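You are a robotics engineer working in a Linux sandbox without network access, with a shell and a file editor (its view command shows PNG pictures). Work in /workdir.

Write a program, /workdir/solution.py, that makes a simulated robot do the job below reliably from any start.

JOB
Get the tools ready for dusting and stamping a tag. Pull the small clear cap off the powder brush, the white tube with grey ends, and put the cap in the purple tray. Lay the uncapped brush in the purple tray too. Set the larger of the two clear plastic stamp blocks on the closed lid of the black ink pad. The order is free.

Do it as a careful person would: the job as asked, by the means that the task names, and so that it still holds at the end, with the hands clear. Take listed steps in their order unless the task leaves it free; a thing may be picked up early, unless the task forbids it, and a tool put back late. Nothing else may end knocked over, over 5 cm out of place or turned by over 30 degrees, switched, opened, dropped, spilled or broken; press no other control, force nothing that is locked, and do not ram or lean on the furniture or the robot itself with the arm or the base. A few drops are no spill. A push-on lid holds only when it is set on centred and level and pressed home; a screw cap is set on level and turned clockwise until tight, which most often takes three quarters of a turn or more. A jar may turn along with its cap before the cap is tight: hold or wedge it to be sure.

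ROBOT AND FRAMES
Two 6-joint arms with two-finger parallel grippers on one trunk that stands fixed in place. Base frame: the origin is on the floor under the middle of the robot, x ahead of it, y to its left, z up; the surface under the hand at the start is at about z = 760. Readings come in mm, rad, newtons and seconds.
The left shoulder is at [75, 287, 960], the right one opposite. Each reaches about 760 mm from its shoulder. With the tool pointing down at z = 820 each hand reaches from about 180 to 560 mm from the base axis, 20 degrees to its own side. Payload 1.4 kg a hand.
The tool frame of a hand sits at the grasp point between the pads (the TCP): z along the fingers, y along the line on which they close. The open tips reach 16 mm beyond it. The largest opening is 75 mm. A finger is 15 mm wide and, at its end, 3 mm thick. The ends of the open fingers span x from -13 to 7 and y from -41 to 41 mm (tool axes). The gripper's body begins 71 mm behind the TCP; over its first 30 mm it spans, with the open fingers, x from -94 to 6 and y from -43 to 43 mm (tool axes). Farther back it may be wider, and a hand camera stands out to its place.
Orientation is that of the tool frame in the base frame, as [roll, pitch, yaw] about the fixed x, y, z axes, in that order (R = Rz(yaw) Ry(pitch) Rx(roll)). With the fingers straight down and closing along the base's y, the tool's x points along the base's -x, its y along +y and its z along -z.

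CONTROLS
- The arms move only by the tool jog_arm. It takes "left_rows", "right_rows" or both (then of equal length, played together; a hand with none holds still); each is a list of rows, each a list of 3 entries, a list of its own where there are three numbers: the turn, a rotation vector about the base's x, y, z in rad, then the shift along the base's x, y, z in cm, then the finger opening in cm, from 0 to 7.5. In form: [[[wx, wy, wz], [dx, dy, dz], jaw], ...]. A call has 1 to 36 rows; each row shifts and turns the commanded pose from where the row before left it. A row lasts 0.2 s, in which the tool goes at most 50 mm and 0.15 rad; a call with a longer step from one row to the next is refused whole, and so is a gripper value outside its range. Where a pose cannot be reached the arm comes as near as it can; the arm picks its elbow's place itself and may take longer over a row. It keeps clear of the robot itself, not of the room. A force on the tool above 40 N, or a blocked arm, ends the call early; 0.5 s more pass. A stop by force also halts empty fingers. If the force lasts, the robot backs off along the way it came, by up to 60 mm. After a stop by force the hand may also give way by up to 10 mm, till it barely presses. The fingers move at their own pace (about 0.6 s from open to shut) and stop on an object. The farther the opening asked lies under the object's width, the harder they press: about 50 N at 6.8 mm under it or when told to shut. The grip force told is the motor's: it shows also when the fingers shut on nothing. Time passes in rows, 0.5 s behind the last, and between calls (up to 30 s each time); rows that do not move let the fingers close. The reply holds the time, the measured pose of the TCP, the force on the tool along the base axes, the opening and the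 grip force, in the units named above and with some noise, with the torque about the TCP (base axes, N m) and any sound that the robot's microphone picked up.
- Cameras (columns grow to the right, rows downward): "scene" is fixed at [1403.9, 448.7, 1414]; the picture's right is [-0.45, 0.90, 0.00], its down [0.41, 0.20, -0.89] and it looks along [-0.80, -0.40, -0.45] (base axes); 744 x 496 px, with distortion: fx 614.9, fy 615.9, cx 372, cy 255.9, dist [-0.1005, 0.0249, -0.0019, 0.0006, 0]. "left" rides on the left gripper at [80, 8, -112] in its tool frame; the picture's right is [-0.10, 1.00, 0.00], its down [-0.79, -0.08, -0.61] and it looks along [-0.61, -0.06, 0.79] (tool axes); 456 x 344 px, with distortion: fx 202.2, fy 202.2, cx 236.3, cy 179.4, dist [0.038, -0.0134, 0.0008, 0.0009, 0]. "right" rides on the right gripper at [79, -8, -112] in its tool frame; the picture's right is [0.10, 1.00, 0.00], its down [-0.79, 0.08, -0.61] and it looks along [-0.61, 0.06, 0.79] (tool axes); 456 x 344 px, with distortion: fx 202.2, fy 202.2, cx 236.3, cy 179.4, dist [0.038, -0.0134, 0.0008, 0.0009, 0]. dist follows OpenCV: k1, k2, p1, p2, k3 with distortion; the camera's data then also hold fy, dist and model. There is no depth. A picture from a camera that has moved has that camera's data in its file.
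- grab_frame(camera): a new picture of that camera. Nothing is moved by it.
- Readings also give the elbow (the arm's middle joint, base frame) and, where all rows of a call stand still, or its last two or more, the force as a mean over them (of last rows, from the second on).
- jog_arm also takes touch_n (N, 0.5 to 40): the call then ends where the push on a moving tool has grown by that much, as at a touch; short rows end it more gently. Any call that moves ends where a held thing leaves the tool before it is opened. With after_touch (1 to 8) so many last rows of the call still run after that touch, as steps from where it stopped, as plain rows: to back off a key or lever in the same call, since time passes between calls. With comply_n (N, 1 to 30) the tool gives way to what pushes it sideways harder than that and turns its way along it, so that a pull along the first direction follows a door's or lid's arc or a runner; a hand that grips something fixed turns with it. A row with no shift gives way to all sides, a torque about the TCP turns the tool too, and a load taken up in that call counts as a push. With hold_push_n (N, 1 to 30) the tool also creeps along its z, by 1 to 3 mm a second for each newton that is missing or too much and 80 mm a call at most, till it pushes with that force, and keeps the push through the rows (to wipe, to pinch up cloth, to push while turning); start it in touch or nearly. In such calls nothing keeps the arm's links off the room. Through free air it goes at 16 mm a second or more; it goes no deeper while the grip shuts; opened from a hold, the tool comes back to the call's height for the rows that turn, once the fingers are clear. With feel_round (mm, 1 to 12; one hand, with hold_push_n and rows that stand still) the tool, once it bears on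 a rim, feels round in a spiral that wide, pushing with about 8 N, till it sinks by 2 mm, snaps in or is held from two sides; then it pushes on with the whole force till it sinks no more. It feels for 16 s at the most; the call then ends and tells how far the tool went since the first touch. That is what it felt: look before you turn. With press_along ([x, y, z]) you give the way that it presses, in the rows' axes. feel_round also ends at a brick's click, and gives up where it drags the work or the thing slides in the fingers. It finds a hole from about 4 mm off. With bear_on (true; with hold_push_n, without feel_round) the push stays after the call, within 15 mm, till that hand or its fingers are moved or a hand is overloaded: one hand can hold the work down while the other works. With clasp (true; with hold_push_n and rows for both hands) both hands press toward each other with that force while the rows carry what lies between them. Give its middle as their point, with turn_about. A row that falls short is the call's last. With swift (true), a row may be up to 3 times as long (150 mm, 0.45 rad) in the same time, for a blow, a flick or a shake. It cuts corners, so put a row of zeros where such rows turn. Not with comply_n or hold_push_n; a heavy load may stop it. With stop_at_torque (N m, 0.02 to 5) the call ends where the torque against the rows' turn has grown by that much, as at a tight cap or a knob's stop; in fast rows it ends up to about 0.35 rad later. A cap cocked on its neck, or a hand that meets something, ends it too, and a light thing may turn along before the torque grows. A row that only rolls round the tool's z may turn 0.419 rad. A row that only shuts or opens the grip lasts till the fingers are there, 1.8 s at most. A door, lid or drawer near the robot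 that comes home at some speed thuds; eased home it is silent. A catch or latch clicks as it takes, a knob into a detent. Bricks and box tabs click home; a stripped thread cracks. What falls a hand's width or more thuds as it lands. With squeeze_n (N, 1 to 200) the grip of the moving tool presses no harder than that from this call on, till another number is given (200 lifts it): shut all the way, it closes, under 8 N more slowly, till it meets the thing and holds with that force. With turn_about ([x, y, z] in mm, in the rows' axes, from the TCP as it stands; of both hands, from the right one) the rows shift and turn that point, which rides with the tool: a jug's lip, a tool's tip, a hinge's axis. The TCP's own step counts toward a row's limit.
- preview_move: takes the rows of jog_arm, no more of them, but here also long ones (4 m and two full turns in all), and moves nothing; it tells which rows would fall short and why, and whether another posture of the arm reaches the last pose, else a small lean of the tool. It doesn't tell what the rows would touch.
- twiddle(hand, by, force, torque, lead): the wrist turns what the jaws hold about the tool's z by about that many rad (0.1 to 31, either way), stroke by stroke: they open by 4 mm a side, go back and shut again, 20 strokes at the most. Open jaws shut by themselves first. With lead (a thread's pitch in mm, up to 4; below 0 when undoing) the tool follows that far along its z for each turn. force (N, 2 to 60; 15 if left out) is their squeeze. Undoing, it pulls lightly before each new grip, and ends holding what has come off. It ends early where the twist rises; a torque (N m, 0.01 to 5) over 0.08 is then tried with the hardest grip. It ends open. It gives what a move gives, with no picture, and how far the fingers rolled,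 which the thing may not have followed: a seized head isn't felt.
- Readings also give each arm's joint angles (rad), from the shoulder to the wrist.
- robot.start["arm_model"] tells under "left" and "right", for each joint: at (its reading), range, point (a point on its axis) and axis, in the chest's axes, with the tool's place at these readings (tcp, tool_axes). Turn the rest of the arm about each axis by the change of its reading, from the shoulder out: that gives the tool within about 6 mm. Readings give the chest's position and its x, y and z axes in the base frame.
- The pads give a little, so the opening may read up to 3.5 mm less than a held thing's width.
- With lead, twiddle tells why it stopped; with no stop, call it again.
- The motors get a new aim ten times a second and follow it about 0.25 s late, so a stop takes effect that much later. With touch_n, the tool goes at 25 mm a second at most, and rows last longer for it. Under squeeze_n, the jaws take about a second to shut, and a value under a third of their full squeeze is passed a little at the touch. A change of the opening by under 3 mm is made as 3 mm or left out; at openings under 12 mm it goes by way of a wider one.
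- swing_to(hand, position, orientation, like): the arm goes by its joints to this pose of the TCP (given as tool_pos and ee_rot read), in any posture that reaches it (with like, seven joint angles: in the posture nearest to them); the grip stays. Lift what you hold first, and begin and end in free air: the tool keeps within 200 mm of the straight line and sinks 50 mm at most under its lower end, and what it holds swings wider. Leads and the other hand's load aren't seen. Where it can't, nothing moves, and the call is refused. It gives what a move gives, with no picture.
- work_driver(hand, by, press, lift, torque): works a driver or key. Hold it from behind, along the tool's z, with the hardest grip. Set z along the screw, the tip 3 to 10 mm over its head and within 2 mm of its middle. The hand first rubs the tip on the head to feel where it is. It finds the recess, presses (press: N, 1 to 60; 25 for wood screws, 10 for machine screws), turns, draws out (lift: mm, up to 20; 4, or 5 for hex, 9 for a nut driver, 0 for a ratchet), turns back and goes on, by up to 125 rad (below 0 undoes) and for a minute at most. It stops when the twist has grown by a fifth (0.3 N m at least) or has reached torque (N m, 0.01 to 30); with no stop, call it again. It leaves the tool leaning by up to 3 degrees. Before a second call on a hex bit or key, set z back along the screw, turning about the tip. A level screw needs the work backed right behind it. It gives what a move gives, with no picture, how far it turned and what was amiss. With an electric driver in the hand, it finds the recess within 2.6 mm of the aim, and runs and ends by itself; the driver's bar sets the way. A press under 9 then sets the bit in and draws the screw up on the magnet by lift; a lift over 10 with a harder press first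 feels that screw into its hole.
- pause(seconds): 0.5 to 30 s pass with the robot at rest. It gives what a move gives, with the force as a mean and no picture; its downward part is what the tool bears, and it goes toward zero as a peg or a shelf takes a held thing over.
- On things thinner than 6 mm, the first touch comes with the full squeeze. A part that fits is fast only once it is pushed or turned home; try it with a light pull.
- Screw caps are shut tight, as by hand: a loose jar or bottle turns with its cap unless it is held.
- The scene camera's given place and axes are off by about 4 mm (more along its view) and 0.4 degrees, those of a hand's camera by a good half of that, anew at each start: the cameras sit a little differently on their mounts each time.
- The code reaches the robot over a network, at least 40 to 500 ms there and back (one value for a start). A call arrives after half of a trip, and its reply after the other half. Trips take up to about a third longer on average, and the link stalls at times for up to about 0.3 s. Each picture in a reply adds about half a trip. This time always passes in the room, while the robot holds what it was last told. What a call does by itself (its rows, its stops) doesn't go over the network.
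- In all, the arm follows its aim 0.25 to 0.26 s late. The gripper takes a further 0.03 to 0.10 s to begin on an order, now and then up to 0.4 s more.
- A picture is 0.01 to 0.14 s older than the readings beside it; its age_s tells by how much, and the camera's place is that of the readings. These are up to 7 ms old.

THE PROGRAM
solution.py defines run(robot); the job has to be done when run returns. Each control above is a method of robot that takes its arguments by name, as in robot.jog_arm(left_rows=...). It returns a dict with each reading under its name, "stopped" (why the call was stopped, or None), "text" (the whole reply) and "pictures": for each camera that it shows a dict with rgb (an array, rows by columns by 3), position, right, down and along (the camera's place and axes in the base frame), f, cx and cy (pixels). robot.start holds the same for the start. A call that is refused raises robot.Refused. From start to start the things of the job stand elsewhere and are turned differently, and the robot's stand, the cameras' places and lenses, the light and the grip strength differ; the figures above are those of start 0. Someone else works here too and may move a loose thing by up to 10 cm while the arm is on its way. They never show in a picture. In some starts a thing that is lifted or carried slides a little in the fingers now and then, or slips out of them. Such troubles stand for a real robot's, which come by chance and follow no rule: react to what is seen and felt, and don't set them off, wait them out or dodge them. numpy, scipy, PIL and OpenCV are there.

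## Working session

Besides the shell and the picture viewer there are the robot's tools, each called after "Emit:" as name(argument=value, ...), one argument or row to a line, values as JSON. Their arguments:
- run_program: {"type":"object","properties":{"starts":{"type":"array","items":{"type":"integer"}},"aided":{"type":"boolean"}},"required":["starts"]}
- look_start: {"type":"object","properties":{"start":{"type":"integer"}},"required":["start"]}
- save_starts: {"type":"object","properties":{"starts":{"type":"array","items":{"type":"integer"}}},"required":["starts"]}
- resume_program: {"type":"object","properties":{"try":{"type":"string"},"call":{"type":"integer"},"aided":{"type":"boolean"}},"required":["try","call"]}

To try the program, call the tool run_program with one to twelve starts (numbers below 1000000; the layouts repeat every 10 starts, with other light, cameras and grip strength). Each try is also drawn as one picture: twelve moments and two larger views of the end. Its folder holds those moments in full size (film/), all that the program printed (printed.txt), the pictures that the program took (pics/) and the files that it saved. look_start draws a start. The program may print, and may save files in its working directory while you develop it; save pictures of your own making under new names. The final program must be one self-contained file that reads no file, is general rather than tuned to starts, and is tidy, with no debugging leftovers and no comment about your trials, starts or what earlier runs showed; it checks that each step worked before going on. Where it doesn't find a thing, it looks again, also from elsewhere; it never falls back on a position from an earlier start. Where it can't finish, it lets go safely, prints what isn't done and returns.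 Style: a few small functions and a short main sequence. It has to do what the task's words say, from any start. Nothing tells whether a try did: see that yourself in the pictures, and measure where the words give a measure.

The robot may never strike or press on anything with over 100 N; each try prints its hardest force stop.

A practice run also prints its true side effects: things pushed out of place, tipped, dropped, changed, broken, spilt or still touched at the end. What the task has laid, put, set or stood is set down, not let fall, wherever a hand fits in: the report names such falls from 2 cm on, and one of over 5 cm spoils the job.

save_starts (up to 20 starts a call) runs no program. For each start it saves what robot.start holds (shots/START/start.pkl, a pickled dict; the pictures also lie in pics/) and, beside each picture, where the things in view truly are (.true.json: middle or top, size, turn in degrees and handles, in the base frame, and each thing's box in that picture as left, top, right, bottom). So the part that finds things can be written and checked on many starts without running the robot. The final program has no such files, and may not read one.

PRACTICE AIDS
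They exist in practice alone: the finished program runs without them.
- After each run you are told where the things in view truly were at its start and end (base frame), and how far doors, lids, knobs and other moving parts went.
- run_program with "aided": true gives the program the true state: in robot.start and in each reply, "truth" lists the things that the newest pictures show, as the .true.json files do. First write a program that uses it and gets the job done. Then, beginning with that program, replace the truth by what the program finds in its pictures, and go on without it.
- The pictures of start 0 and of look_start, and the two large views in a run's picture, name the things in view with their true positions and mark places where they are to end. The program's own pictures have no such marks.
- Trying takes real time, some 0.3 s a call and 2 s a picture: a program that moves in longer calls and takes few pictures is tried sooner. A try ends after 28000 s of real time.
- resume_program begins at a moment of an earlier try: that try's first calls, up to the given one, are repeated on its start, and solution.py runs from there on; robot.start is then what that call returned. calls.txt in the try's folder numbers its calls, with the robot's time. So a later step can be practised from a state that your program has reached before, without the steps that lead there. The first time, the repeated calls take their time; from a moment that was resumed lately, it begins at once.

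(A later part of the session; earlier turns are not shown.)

View /workdir/tmp/m0.png

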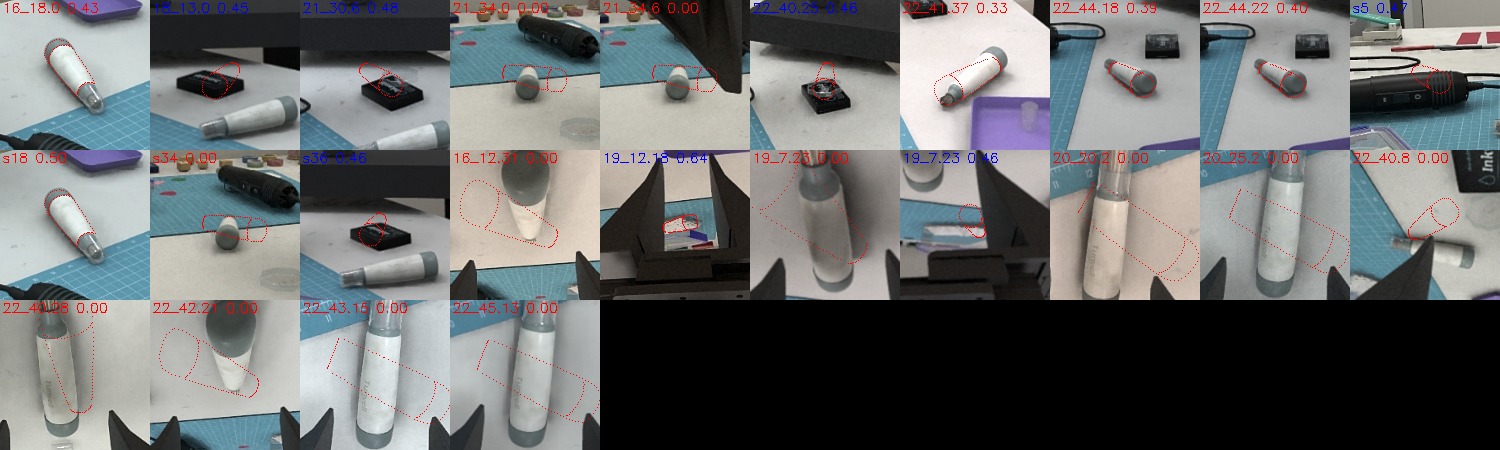

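```bash
cd /workdir && ls && wc -l src/*.py && cat src/a_geo.py src/b_vis.py
```

```text
__pycache__
build.sh
pics
runs
shots
solution.py
src
src_v1
src_v2
src_v3
start0
tmp
   70 src/a_geo.py
  363 src/b_vis.py
  157 src/c_arm.py
  413 src/d_job.py
   63 src/z_dev.py
 1066 total
"""Uncap the powder brush, lay cap and brush in the tray, and set the large stamp on the ink pad.

Lengths are in mm and poses are 4 x 4 matrices in the base frame. A hand's readings are off by
degrees, so a hand always works from the pose in which its own camera has just seen the thing.
"""
from collections import namedtuple
from itertools import product
from operator import itemgetter

import cv2
import numpy as np
from numpy.linalg import inv, norm
from scipy.optimize import least_squares
from scipy.spatial import ConvexHull
from scipy.spatial.transform import Rotation

TABLE = 760.0
X, Y, Z = np.eye(3)
DEG = np.pi / 180
FIRST = itemgetter(0)


class Setback(Exception):
    """A step did not work; it may be tried again."""


# ---------------------------------------------------------------- geometry

def frame(place=(0, 0, 0), turn=(0, 0, 0)):
    pose = np.eye(4)
    pose[:3, :3] = Rotation.from_rotvec(turn).as_matrix()
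    pose[:3, 3] = place
    return pose


def apply(pose, points):
    return points @ pose[:3, :3].T + pose[:3, 3]


def nudged(pose, shift=(0, 0, 0), turn=(0, 0, 0)):
    """The pose shifted along the base's axes and turned about its own origin."""
    result = frame(turn=turn) @ pose
    result[:3, 3] = pose[:3, 3] + shift
    return result


def spun(poses, axis, degrees):
    return [pose @ frame(turn=angle * DEG * axis) for pose in poses for angle in degrees]


def difference(start, end):
    """The shift and the turn that take one pose to another."""
    return end[:3, 3] - start[:3, 3], Rotation.from_matrix(end[:3, :3] @ start[:3, :3].T).as_rotvec()


def heading(angle):
    return np.stack([np.cos(angle), np.sin(angle), np.zeros_like(angle)], axis=-1)


def bearing(vector):
    return np.arctan2(vector[1], vector[0])


def unit(vectors):
    return vectors / norm(vectors, axis=-1, keepdims=True)


def ramp(value, low, high):
    return np.clip((value - low) / (high - low), 0, 1)


# ---------------------------------------------------------------- seeing

CELL = 2.5
GRID = np.stack(np.meshgrid(np.arange(130, 860, CELL), np.arange(-480, 480, CELL), [0.0]), axis=-1)[:, :, 0]

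# Doubt about a pose: mm along and degrees about the base's x, y and z.
FROM_AFAR, FROM_HAND, SEEN_BEFORE = (30, 30, 0.5, 0.5, 0.5, 15), (30, 30, 8, 3, 3, 15), (10, 10, 3, 1.5, 1.5, 4)
IN_HAND, IN_AIR = (6, 6, 4, 4, 4, 4), (15, 15, 15, 4, 4, 4)
Sighting = namedtuple("Sighting", "pose support")
Edge = namedtuple("Edge", "points outward contrast weight")


def blurred(image, sigma):
    return cv2.GaussianBlur(image, (0, 0), sigma)


class Picture:
    """A camera's picture, as colour cues measured against the white of the table."""

    def __init__(self, data, sight=np.inf, slack=FROM_AFAR):
        self.data, self.sight, self.slack = data, sight, slack
        self.eye = np.asarray(data["position"], float)
        self.axes = np.array([data["right"], data["down"], data["along"]], float)
        rgb = blurred(data["rgb"].astype(np.float32), 0.7)
        top = self.sample(rgb, self.project(GRID + TABLE * Z)).reshape(-1, 3)
        pale = top.min(axis=1)
        self.rgb = rgb / np.median(top[pale >= np.percentile(pale[pale > 0], 85)], axis=0)
        self.shade, self.light = np.sqrt(self.rgb), self.rgb.mean(axis=2)
        self.log_light = np.log(self.light + 0.03)
        red, green, blue = np.log(self.rgb + 0.03).transpose(2, 0, 1)
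        self.blue, tint = blue - green, (green + blue) / 2 - red
        neutral = ramp(abs(self.blue), 0.09, 0.05)
        plain = neutral * ramp(self.light, 0.25, 0.35)
        self.dark = ramp(self.light, 0.45, 0.25)
        self.purple = ramp(self.blue, 0.1, 0.35) * ramp(self.blue, 0.9, 0.7) * ramp(red - green, -0.05, 0.03)
        self.white = plain * ramp(abs(tint), 0.07, 0.035)
        self.grey = neutral * ramp(tint, 0.02, 0.06) * ramp(tint, 0.22, 0.14) * ramp(self.light, 0.15, 0.25)
        self.find_clear_plastic(tint, cv2.erode(plain * ramp(abs(tint), 0.12, 0.08), np.ones((3, 3))))

    def find_clear_plastic(self, tint, table):
        """The stamp's glass tints the table and is pale on black; the cap's film streaks it and washes out purple."""
        usual = cv2.blur(tint * table, (41, 41)) / (cv2.blur(table, (41, 41)) + 1e-3)
        self.glass = np.clip((tint - usual) / 0.03, -1, 1.5) * table
        gloss = cv2.morphologyEx(self.light, cv2.MORPH_OPEN, np.ones((13, 13)))
        black = cv2.erode(np.float32(gloss < 0.3), np.ones((5, 5)))
        self.pale = ramp(self.light - gloss, 0.02, 0.1) * black
        detail = blurred(abs(self.log_light - blurred(self.log_light, 2)), 1.5)
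        streaks = ramp(detail - np.median(detail[table > 0.5]), 0.002, 0.012) * table
        around = cv2.morphologyEx(blurred(self.blue, 1.5), cv2.MORPH_CLOSE, np.ones((49, 49)))
        self.film = np.where(around > 0.25, ramp(around - self.blue, 0.06, 0.16), streaks)
        self.white_or_black, self.white_or_purple = np.maximum(table, black), np.maximum(table, around > 0.25)

    def project(self, points):
        """Pixels of base-frame points; what lies far outside the view lands outside the picture."""
        d = self.data
        k1, k2, p1, p2, k3 = d["dist"]
        x, y, depth = np.moveaxis((points - self.eye) @ self.axes.T, -1, 0)
        x, y = x / np.maximum(depth, 1), y / np.maximum(depth, 1)
        r = np.minimum(x * x + y * y, 2.5)
        gain = 1 + k1 * r + k2 * r ** 2 + k3 * r ** 3
        dx, dy = 2 * p1 * x * y + p2 * (r + 2 * x * x), p1 * (r + 2 * y * y) + 2 * p2 * x * y
        near = r < 2.5
        return np.stack([d["cx"] + d["f"] * (x * gain + dx * near), d["cy"] + d["fy"] * (y * gain + dy * near)], -1)

    @staticmethod
    def sample(image, pixels):
        return cv2.remap(image, np.clip(pixels, -9, 9999).astype(np.float32), None, cv2.INTER_LINEAR)

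    def shows(self, pixels):
        rows, columns = self.light.shape
        return ((pixels > 3) & (pixels < [columns - 4, rows - 4])).all(axis=-1)


def rounded_box(length, width, radius, z):
    corners = heading(np.linspace(0, 90 * DEG, 5)) * radius + [length / 2 - radius, width / 2 - radius, z]
    return np.concatenate([corners * [i, j, 1] for i in (1, -1) for j in (1, -1)])


def ring(along, radius, count=32):
    return heading(np.arange(count) * 2 * np.pi / count)[:, [2, 0, 1]] * radius + along * X


def silhouette(cloud, eye):
    """Points on a convex body's outline as seen from the eye, and the outward directions there."""
    view = unit(cloud.mean(axis=0) - eye)
    sideways = np.linalg.svd(view[None])[2][1:]
    corners = cloud[ConvexHull((cloud - eye) @ sideways.T / ((cloud - eye) @ view)[:, None]).vertices]
    sides = np.roll(corners, -1, axis=0) - corners
    ends = np.r_[0, np.cumsum(norm(np.cross(sides, view), axis=1))]
    index, share = np.divmod(np.interp(np.arange(1, ends[-1], 3.0), ends, np.arange(len(ends))), 1)
    index = index.astype(int)
    points = corners[index] + share[:, None] * sides[index]
    outward = unit(np.cross(sides[index], points - eye))
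    return points, outward * np.sign(np.sum(outward * (points - cloud.mean(axis=0)), axis=1))[:, None]


def box(u, v, length, width):
    return lambda x, y: (abs(x - u) <= length / 2) & (abs(y - v) <= width / 2)


def arc(radius, width, middle=0.0, span=360.0):
    return lambda x, y: (abs(np.hypot(x, y) - radius) <= width / 2) & \
        (np.cos(np.arctan2(y, x) - middle * DEG) >= np.cos(span / 2 * DEG))


class Thing:
    """Its likeness finds it in a view from above, its edges are then fitted, and its colours must agree.

    height: of its middle over the table; period, rolls: turns about z and x after which it looks the same;
    room: what it needs on the table; proof: asked of a sighting; give: scales the doubt in a fit.
    It is well placed when its ends, along its x, are within the bounds of what it rests on.
    """
    period, rolls, proof, give, tilt, ends = 180, [0], 0.5, 1, 0, [0]

    def colours(self, picture, pose):
        return 1


class Pad(Thing):
    name, height, room = "ink pad", 8.5, (125, 95)
    floor, bounds = 8.5, (28, 16, 25)
    cloud = np.r_[rounded_box(94, 65, 3, 8), rounded_box(92, 63, 3, -8.5)]

    def likeness(self, mean):
        flanks = [box(0, 58, 70, 12), box(0, -58, 70, 12), box(70, 0, 12, 45), box(-70, 0, 12, 45)]
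        bright = np.sort([1 - mean("dark", flank) for flank in flanks], axis=0)
        return ramp(mean("dark", box(0, 0, 90, 60)), 0.4, 1) * bright[1] * (0.5 + 0.5 * bright[0]) \
            * ramp(mean("white", arc(80, 16)), 0.1, 0.5)

    def edges(self, eye):
        return [Edge(*silhouette(self.cloud, eye), self.rim, 30)]

    def rim(self, picture, across):
        return (np.minimum(across(picture.light, 1.5), 0.8) - across(picture.light, -1.5)) / 0.3


class Tray(Thing):
    name, height, room, proof = "tray", 14.0, (190, 140), 0.38
    floor, bounds = -11.0, (78, 45, 20)
    cloud = np.r_[rounded_box(160, 110, 14, 6), rounded_box(144, 94, 8, -14)]

    def likeness(self, mean):
        halves = [mean("purple", box(u, 0, 78, 106)) for u in (-39, 39)]
        return np.minimum(*halves) * (1 - mean("purple", box(0, 0, 260, 200)))

    def edges(self, eye):
        return [Edge(*silhouette(self.cloud, eye), self.rim, 30)]

    def rim(self, picture, across):
        blue = picture.rgb[..., 2] - picture.rgb[..., 1]
        return (across(blue, -1.5) - across(blue, 1.5)) / 0.12 * ramp(across(picture.purple, -2.5), 0, 0.5)


class Stamp(Thing):
    """Its wall has eight scallops; its y runs through two of the hollows."""
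    name, height, period, room, radius = "large stamp", 6.5, 45, (90, 90), 31.2
    opening, squeeze, widths = 75, 25, (54, 68)

    def likeness(self, mean):
        outside = mean("glass", arc(48, 10))
        walls = np.sort([mean("glass", arc(31, 6, middle, 60)) - outside for middle in range(0, 360, 60)], axis=0)
        hollow = ramp(walls.mean(axis=0) + outside - mean("glass", arc(0, 36)), -0.05, 0.1)
        return np.sqrt(ramp(walls[1:4].mean(axis=0), 0, 1)) * hollow * ramp(mean("white", arc(0, 60)), 0.7, 0.95)

    def edges(self, eye):
        angles = np.arange(64) * 2 * np.pi / 64
        return [Edge(heading(angles) * (self.radius - 1.5 * np.cos(8 * angles))[:, None], heading(angles), self.wall, 30)]

    def wall(self, picture, across):
        mean = lambda offsets: np.mean([across(picture.glass + picture.pale, offset) for offset in offsets], axis=0)
        return 2.5 * (mean((-1.5, 0, 1.5)) - mean((-5, 5)))


class Brush(Thing):
    """Its x runs from the grey base to the bristles."""
    name, height, period, room, tilt, ends = "brush", 16.0, 360, (170, 65), 4 * DEG, [-60, 50]
    rolls, opening, squeeze, widths = range(-36, 37, 6), 58, 40, (24, 38)
    along, radius = (-65.5, -63, -58, -45, -30, -15, 0, 20, 36.5), (13, 16.5, 18.2, 18.2, 17.6, 16.6, 15.4, 13.6, 12.2)
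    cloud = np.concatenate(list(map(ring, along, radius)))

    def likeness(self, mean):
        base, neck = box(-56, 0, 14, 22), box(47, 0, 16, 12)
        rear, front = box(-34, 0, 14, 22), box(24, 0, 16, 12)
        flanks = sum(mean("log_light", box(-5, v, 60, 8), 0) for v in (-19, 19)) / 2
        step = lambda light, dark: ramp(mean("log_light", light, 8) - mean("log_light", dark, 8), 0.05, 0.5)
        return mean("grey", base, 8) * mean("white", box(-5, 0, 70, 16), 8) * step(rear, base) \
            * np.sqrt(step(front, neck) * ramp(mean("log_light", box(-5, 0, 60, 12), 8) - flanks, -0.1, 0.3))

    def edges(self, eye):
        points, outward = silhouette(self.cloud, eye)
        base, tube, side = points[:, 0] < -45, abs(points[:, 0] + 5) < 39, points @ np.cross(X, eye) > 0
        parts = (base, self.outline), (tube & side, self.flank), (tube & ~side, self.flank)
        edges = [Edge(points[part], outward[part], contrast, 8) for part, contrast in parts]
        for band in ring(-45, 17.9, 48), ring(36.5, 12.2, 48):
            facing = np.sum(unit(band * [0, 1, 1]) * unit(eye - band), axis=1)
            band = band[facing > facing.max() / 3]
            edges.append(Edge(band, unit(band * X), self.band, 8))
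        return [edge for edge in edges if len(edge.points) > 2]

    def colours(self, picture, pose):
        facing = unit(apply(inv(pose), picture.eye) * [0, 1, 1])

        def share(cue, start, end):
            along = np.linspace(start, end, 12)
            line = np.outer(along, X) + np.outer(np.interp(along, self.along, self.radius), facing)
            return picture.sample(cue, picture.project(apply(pose, line[None]))).mean()
        return ramp(share(picture.white, -40, 32), 0.1, 0.4) * ramp(share(picture.grey, -62, -48), 0.1, 0.3)

    def outline(self, picture, across):
        return norm(across(picture.shade, 1.5) - across(picture.shade, -1.5), axis=-1) / 0.12

    flank = outline

    def band(self, picture, across):
        return (across(picture.log_light, -1.5) - across(picture.log_light, 1.5)) / 0.25


class OfferedBrush(Brush):
    """The brush as the other hand sees it, in front of the dark fingers that hold it."""
    colours = Thing.colours

    def flank(self, picture, across):
        return (across(picture.shade, -1.5) - across(picture.shade, 1.5)).mean(axis=-1) / 0.07


class Cap(Thing):
    """Its x runs along it as it lies; one that stands looks, and is taken, much the same."""
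    name, height, room, proof, give = "cap", 11.0, (50, 50), 0.42, np.array([1, 1, 0.15, 0.3, 0.3, 2])
    rolls, opening, squeeze, widths = range(-30, 31, 15), 50, 30, (15, 31)
    cloud = np.r_[ring(-13.5, 10.2), ring(13.5, 10.2)]

    def likeness(self, mean):
        flanks = np.minimum(*[mean("film", box(0, v, 24, 8)) for v in (-8, 8)])
        alone = ramp(mean("film", arc(30, 10)), 0.35, 0.05) * ramp(mean("white_or_purple", arc(0, 52)), 0.7, 0.95)
        return ramp(flanks * alone, 0.35, 0.95)

    def edges(self, eye):
        return [Edge(*silhouette(self.cloud, eye), self.outline, 8)]

    def outline(self, picture, across):
        step = across(picture.log_light, 1.2) - across(picture.log_light, -1.2)
        washed = across(picture.blue, 1.5) - across(picture.blue, -1.5)
        return np.max([step / 0.05, -step / 0.07, washed / 0.1], axis=0) * across(picture.film, -1.5)


PAD, TRAY, STAMP, BRUSH, CAP = Pad(), Tray(), Stamp(), Brush(), Cap()


def guesses(picture, thing, count=4):
    """Resting poses at which the table, seen from above, looks most like the thing."""
    x, y = np.meshgrid(*[np.arange(-52, 53) * CELL] * 2)
    views = {}

    def score(yaw):
        def mean(cue, region, rise=0):
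            if (cue, rise) not in views:
                pixels = picture.project(GRID + (TABLE + thing.height + rise) * Z)
                views[cue, rise] = picture.sample(getattr(picture, cue), pixels)
            kernel = region(x * np.cos(yaw) + y * np.sin(yaw), y * np.cos(yaw) - x * np.sin(yaw))
            return cv2.filter2D(views[cue, rise], -1, kernel / kernel.sum(), borderType=cv2.BORDER_CONSTANT)
        return thing.likeness(mean)

    yaws = np.arange(0, thing.period, 8 if thing is BRUSH else 15) * DEG
    scores = np.nan_to_num(list(map(score, yaws))) * (norm(GRID + TABLE * Z - picture.eye, axis=2) < picture.sight)
    for _ in range(count):
        turn, *cell = np.unravel_index(scores.argmax(), scores.shape)
        yield scores.max(), frame(GRID[tuple(cell)] + (TABLE + thing.height) * Z, yaws[turn] * Z)
        scores[:, norm(GRID - GRID[tuple(cell)], axis=2) < 20] = 0


def trace(picture, pose, edge, reach):
    """Where the picture shows a model edge: pixels, the directions across it, and how clear it is there."""
    pixels = picture.project(apply(pose, edge.points))
    normals = unit(picture.project(apply(pose, edge.points + edge.outward)) - pixels)
    steps = np.arange(-reach, reach, 0.25)
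    line = lambda offset: pixels[:, None] + (steps[:, None] + offset) * normals[:, None]
    contrast = edge.contrast(picture, lambda image, offset: picture.sample(image, line(offset)))
    best = np.argmax(contrast * np.exp(-0.5 * (steps / reach) ** 2), axis=1)
    found = pixels + steps[best, None] * normals
    return found, normals, ramp(contrast[np.arange(len(best)), best], 0.2, 1) * picture.shows(found)


def fit(picture, thing, guess, slack):
    """Fit the thing's edges to the picture; slack is the guess's doubt in mm and degrees."""
    slack = np.array(slack) * [1, 1, 1, DEG, DEG, DEG] * thing.give
    pixels_per_mm = picture.data["f"] / norm(guess[:3, 3] - picture.eye)
    change = np.zeros(6)
    posed = lambda c: nudged(guess, c[:3] * slack[:3], c[3:] * slack[3:])
    for reach in np.maximum(np.array([12, 7, 4, 2.5, 2, 2]) * pixels_per_mm, 2.5):
        edges = thing.edges(apply(inv(posed(change)), picture.eye))
        found, normals, clear = map(np.concatenate, zip(*[trace(picture, posed(change), e, reach) for e in edges]))
        points = np.concatenate([edge.points for edge in edges])
        trust = clear * np.concatenate([np.full(len(e.points), np.sqrt(e.weight / len(e.points))) for e in edges])
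        miss = lambda c: np.sum((picture.project(apply(posed(c), points)) - found) * normals, axis=1)
        change = least_squares(lambda c: np.r_[trust * np.arcsinh(miss(c) / (0.3 + reach / 8)), c], change, max_nfev=12).x
    hits = np.split(clear * (abs(miss(change)) < 1.2), np.cumsum([len(edge.points) for edge in edges])[:-1])
    support = np.mean([np.sqrt(part.mean()) for part in hits]) ** 2
    return Sighting(posed(change), support * thing.colours(picture, posed(change)))


def refit(picture, thing, guess, slack, spread):
    """Slide the thing's edges over the picture by up to spread mm, and fit it from the best places."""
    sight = unit(guess[:3, 3] - picture.eye)
    steps = np.arange(-spread, spread + 1, 2.0)
    shifts = (steps[:, None, None] * picture.axes[0] + steps[:, None] * picture.axes[1]).reshape(-1, 3)
    starts = []
    for farther, twist in product(steps[len(steps) // 2 % 5::5], (-6 * DEG, 0, 6 * DEG)):
        pose = nudged(guess, farther * sight, twist * sight)
        scores = 0
        for edge in thing.edges(apply(inv(pose), picture.eye)):
            line = lambda offset: picture.project(shifts[:, None] + apply(pose, edge.points + offset * edge.outward)[::2])
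            contrast = edge.contrast(picture, lambda image, offset: picture.sample(image, line(offset)))
            scores += np.sqrt(np.clip(contrast, 0, 1).mean(axis=1))
        starts.append((scores.max(), nudged(pose, shifts[scores.argmax()])))
    starts.sort(key=FIRST, reverse=True)
    return max((fit(picture, thing, pose, slack) for _, pose in starts[:5]), key=lambda seen: seen.support)


def candidates(picture, thing):
    """Fits of the thing at the likeliest places in the picture, each with its merit."""
    found = []
    for likeness, guess in guesses(picture, thing):
        away = unit((guess[:3, 3] - picture.eye) * [1, 1, 0])
        for far in 0, -10, 10:
            seen = fit(picture, thing, nudged(guess, far * away), picture.slack)
            found.append((seen.support * np.sqrt(max(likeness, 0)), seen.pose))
    return found


def search(picture, thing, expected=None, slack=FROM_HAND):
    """The thing's pose in the picture, or None; less proof is asked where it is expected."""
    found = []
    if expected is not None:
        seen = fit(picture, thing, expected, slack)
        if seen.support > 0.75:
            return seen.pose
        for seen in seen, refit(picture, thing, expected, slack, 30):
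            found.append((seen.support + (0.2 if norm(difference(expected, seen.pose)[0]) < 6 else 0.1), seen.pose))
    merit, pose = max(found + candidates(picture, thing), key=FIRST)
    return pose if merit > thing.proof else None


def stamp_at_pad(picture, pad):
    """The stamp's pose where it lies on the lid, leans on the pad or lies beside it, or None."""
    spots = np.array(list(product(range(-100, 101, 2), range(-86, 87, 2), [0])), float)
    beyond = spots - np.clip(spots, (-47, -32.5, 0), (47, 32.5, 0))
    gap = norm(beyond, axis=1, keepdims=True)
    slope = 2 * PAD.height / (gap + 29) * (gap > 0) * (gap < STAMP.radius)
    turns = np.cross(Z, beyond) * slope / np.maximum(gap, 1e-6)
    spots[:, 2:] = STAMP.height * np.cos(slope) + np.where(gap > 0, 28 * np.sin(slope) - PAD.height, PAD.height)
    axes = Rotation.from_rotvec(turns).as_matrix().transpose(0, 2, 1)

    def share(radius):
        pixels = picture.project(apply(pad, spots[:, None] + radius * heading(np.arange(0, 360, 6) * DEG) @ axes))
        wall = picture.sample(np.clip(picture.glass + picture.pale, 0, 1), pixels).sum(axis=1)
        return wall / np.maximum(picture.sample(picture.white_or_black, pixels).sum(axis=1), 40)

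    scores = share(STAMP.radius) - (share(STAMP.radius - 8) + share(STAMP.radius + 7)) / 2
    best = scores.argmax()
    fits = [fit(picture, STAMP, pose, IN_HAND) for pose in spun([pad @ frame(spots[best], turns[best])], Z, (0, 15, 30))]
    seen = max(fits, key=lambda seen: seen.support)
    return seen.pose if seen.support + scores[best] > 0.92 else None
```

```bash
cd /workdir && cat src/c_arm.py
```

```text
# ---------------------------------------------------------------- moving

DOWN = frame(turn=np.pi * X)
FRICTION = np.array([0.18, 0.65, 0.38, 0.25, 0.18, 0.3]) * DEG
OPEN = 75.0


def raised(pose, height):
    """A tool pose higher up, and drawn back along its lean."""
    return nudged(pose, height * (Z - 0.5 * pose[:3, 2] * [1, 1, 0]))


class Hand:
    """One arm with its gripper and camera."""

    def __init__(self, robot, side):
        self.robot, self.side = robot, side
        self.sign = 1 if side == "left" else -1
        self.shoulder = np.array([60, 300 * self.sign, 960.0])
        self.home = frame((270, 380 * self.sign, 950), np.pi * Z) @ DOWN
        self.jaw, self.heard = OPEN, ""
        self.load, self.held, self.barred = None, None, []
        self.read(robot.start)
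        self.command = self.pose

    def read(self, reply):
        self.pose = frame(reply[self.side + "_tool_pos"])
        self.pose[:3, :3] = Rotation.from_euler("xyz", reply[self.side + "_ee_rot"]).as_matrix()
        self.width = reply[self.side + "_width"]
        self.heard += "".join(line for line in reply["text"].splitlines() if line.startswith("heard"))

    def joints(self, pose):
        """Joint angles for a tool pose, and the distance from shoulder to wrist that it asks for."""
        x, _, z, place = pose[:3].T
        wrist = place - 166.3 * z - 44 * x - self.shoulder
        out, side = heading(bearing(wrist)), heading(bearing(wrist) + np.pi / 2)
        pitch = np.arctan2(-z[2], z @ out)
        far, high = wrist @ out - 20 - 74 * np.cos(pitch), wrist[2] + 74 * np.sin(pitch)
        span = np.hypot(far, high)
        corner = lambda a, b: np.arccos(np.clip((a * a + span * span - b * b) / (2 * a * span), -1, 1))
        upper = np.arctan2(high, far) + corner(264, 252.2)
        fore = np.arctan2(high, far) - corner(252.2, 264) - 0.2402
        level = -np.sin(pitch) * out - np.cos(pitch) * Z
        roll = np.arctan2(x @ np.cross(z, level), x @ level)
        return np.array([bearing(wrist), np.pi / 2 - upper, upper - fore, pitch + fore, np.arcsin(z @ side), roll]), span

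    def pose_at(self, q):
        return frame(self.shoulder, q[0] * Z) @ frame(20 * X, q[1] * Y) @ frame(264 * Z, (q[2] - np.pi / 2) * Y) \
            @ frame((245, 0, 60), q[3] * Y) @ frame(74 * X, q[4] * Z) @ frame(turn=q[5] * X) \
            @ frame((166.3, 0, -44), np.pi / 2 * Y)

    def strain(self, pose):
        """How near a pose comes to the arm's limits: 0 is easy, 1 is the end of the range."""
        q, span = self.joints(pose)
        return max(ramp(span, 470, 514), ramp(span, 200, 140), ramp(abs(q[3]), 1.25, 1.53),
                   ramp(abs(q[4]), 1.1, 1.5), ramp(abs(q[5]), 1.6, 2.05))

    def refuse(self, pose):
        """Give up a pose that the arm cannot take, and remember it."""
        self.barred.append(pose)
        raise Setback(f"the {self.side} hand cannot reach there")

    def play(self, poses, **options):
        """Send tool poses, a row each."""
        rows = []
        for shift, turn in map(difference, [self.command] + poses, poses):
            count = int(max(norm(shift) / 45, norm(turn) / 0.14)) + 1
            rows += [[(turn / count).tolist(), (shift / count / 10).tolist(), self.jaw / 10]] * count
        for first in range(0, len(rows), 36):
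            reply = self.robot.jog_arm(**{self.side + "_rows": rows[first:first + 36]}, **options)
            self.read(reply)
            if reply["stopped"]:
                self.command = self.pose
                raise Setback(f"the {self.side} hand {reply['stopped']}")
            if "out of reach" in reply["text"]:
                self.command = self.pose
                self.refuse(poses[-1])
        self.command = poses[-1]

    def follow(self, path):
        """Follow tool poses, leading each joint by its friction."""
        now = self.joints(self.pose)[0]
        lead = self.joints(self.command)[0] - now
        poses = []
        for pose in path:
            q = self.joints(pose)[0]
            way = np.clip((q - now) / (0.1 * DEG), -1, 1)
            lead = way * np.clip(np.sign(way) * lead, FRICTION, 4 * FRICTION)
            poses.append(self.pose_at(q + lead))
            now = q
        self.play(poses)

    def move(self, goal, step=20.0, within=None):
        """Go straight to a pose, in steps of some mm; with a tolerance, correct by the readings."""
        for _ in range(4 if within else 1):
            shift, turn = difference(self.pose, goal)
            count = int(max(norm(shift) / step, norm(turn) / 0.08)) + 1
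            self.follow([nudged(self.pose, shift * s, turn * s) for s in np.arange(1, count + 1) / count])
            if within and norm(difference(self.pose, goal)[0]) < within:
                break

    def travel(self, goal):
        """Go to a far pose by the joints, without sagging on the way."""
        if self.strain(goal) >= 1:
            self.refuse(goal)
        start, end = self.joints(self.pose)[0], self.joints(goal)[0]
        count = int(max(norm(difference(self.pose, goal)[0]) / 25, norm(end - start) / 0.08)) + 2
        shares = np.arange(1, count + 1) / count
        path = [self.pose_at(start + (end - start) * s) for s in shares]
        for pose, share in zip(path, shares):
            pose[2, 3] = max(pose[2, 3], self.pose[2, 3] + (goal[2, 3] - self.pose[2, 3]) * share)
        self.follow(path)

    def touch_down(self, goal, doubt):
        """Sink to a pose and on past it, by the doubt at most, until the readings stop following."""
        self.move(nudged(goal, doubt * Z), step=8)
        for height in np.arange(doubt - 3, -doubt - 1, -3):
            before = self.pose[2, 3]
            self.move(nudged(goal, height * Z))
            if before - self.pose[2, 3] < 1.2 and self.pose[2, 3] - goal[2, 3] > height + 2.5:
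                return

    def ease_off(self):
        """Stop pressing down; a hand that leans makes room for its lower finger."""
        self.play([nudged(self.pose, (3 + 10 * abs(self.pose[2, 1])) * Z)])

    def grip(self, thing, pose):
        """Shut on a thing that lies at this pose, and check by the opening that it is held."""
        self.load, self.held, self.jaw = thing, inv(self.pose) @ pose, 0.0
        self.play([self.command] * 3, squeeze_n=thing.squeeze)
        if not self.holds():
            raise Setback(f"the {self.side} hand missed the {thing.name}")

    def holds(self):
        self.read(self.robot.pause(seconds=0.5))
        return self.load.widths[0] < self.width < self.load.widths[1]

    def open(self, width=OPEN):
        self.load, self.jaw = None, min(width, OPEN)
        self.play([self.command] * 2)

    def withdraw(self):
        """Rise clear of the table, if the hand is down there."""
        if self.pose[2, 3] < TABLE + 70:
            self.move(nudged(self.pose, 35 * Z), step=10, within=8)
            self.move(raised(self.pose, 30))

    def park(self):
        self.withdraw()
        if not self.load:
            self.jaw = OPEN
        if norm(difference(self.pose, self.home)[0]) > 30:
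            self.travel(self.home)

    def picture(self):
        return Picture(self.robot.grab_frame(camera=self.side)["pictures"][self.side], 480, FROM_HAND)
```

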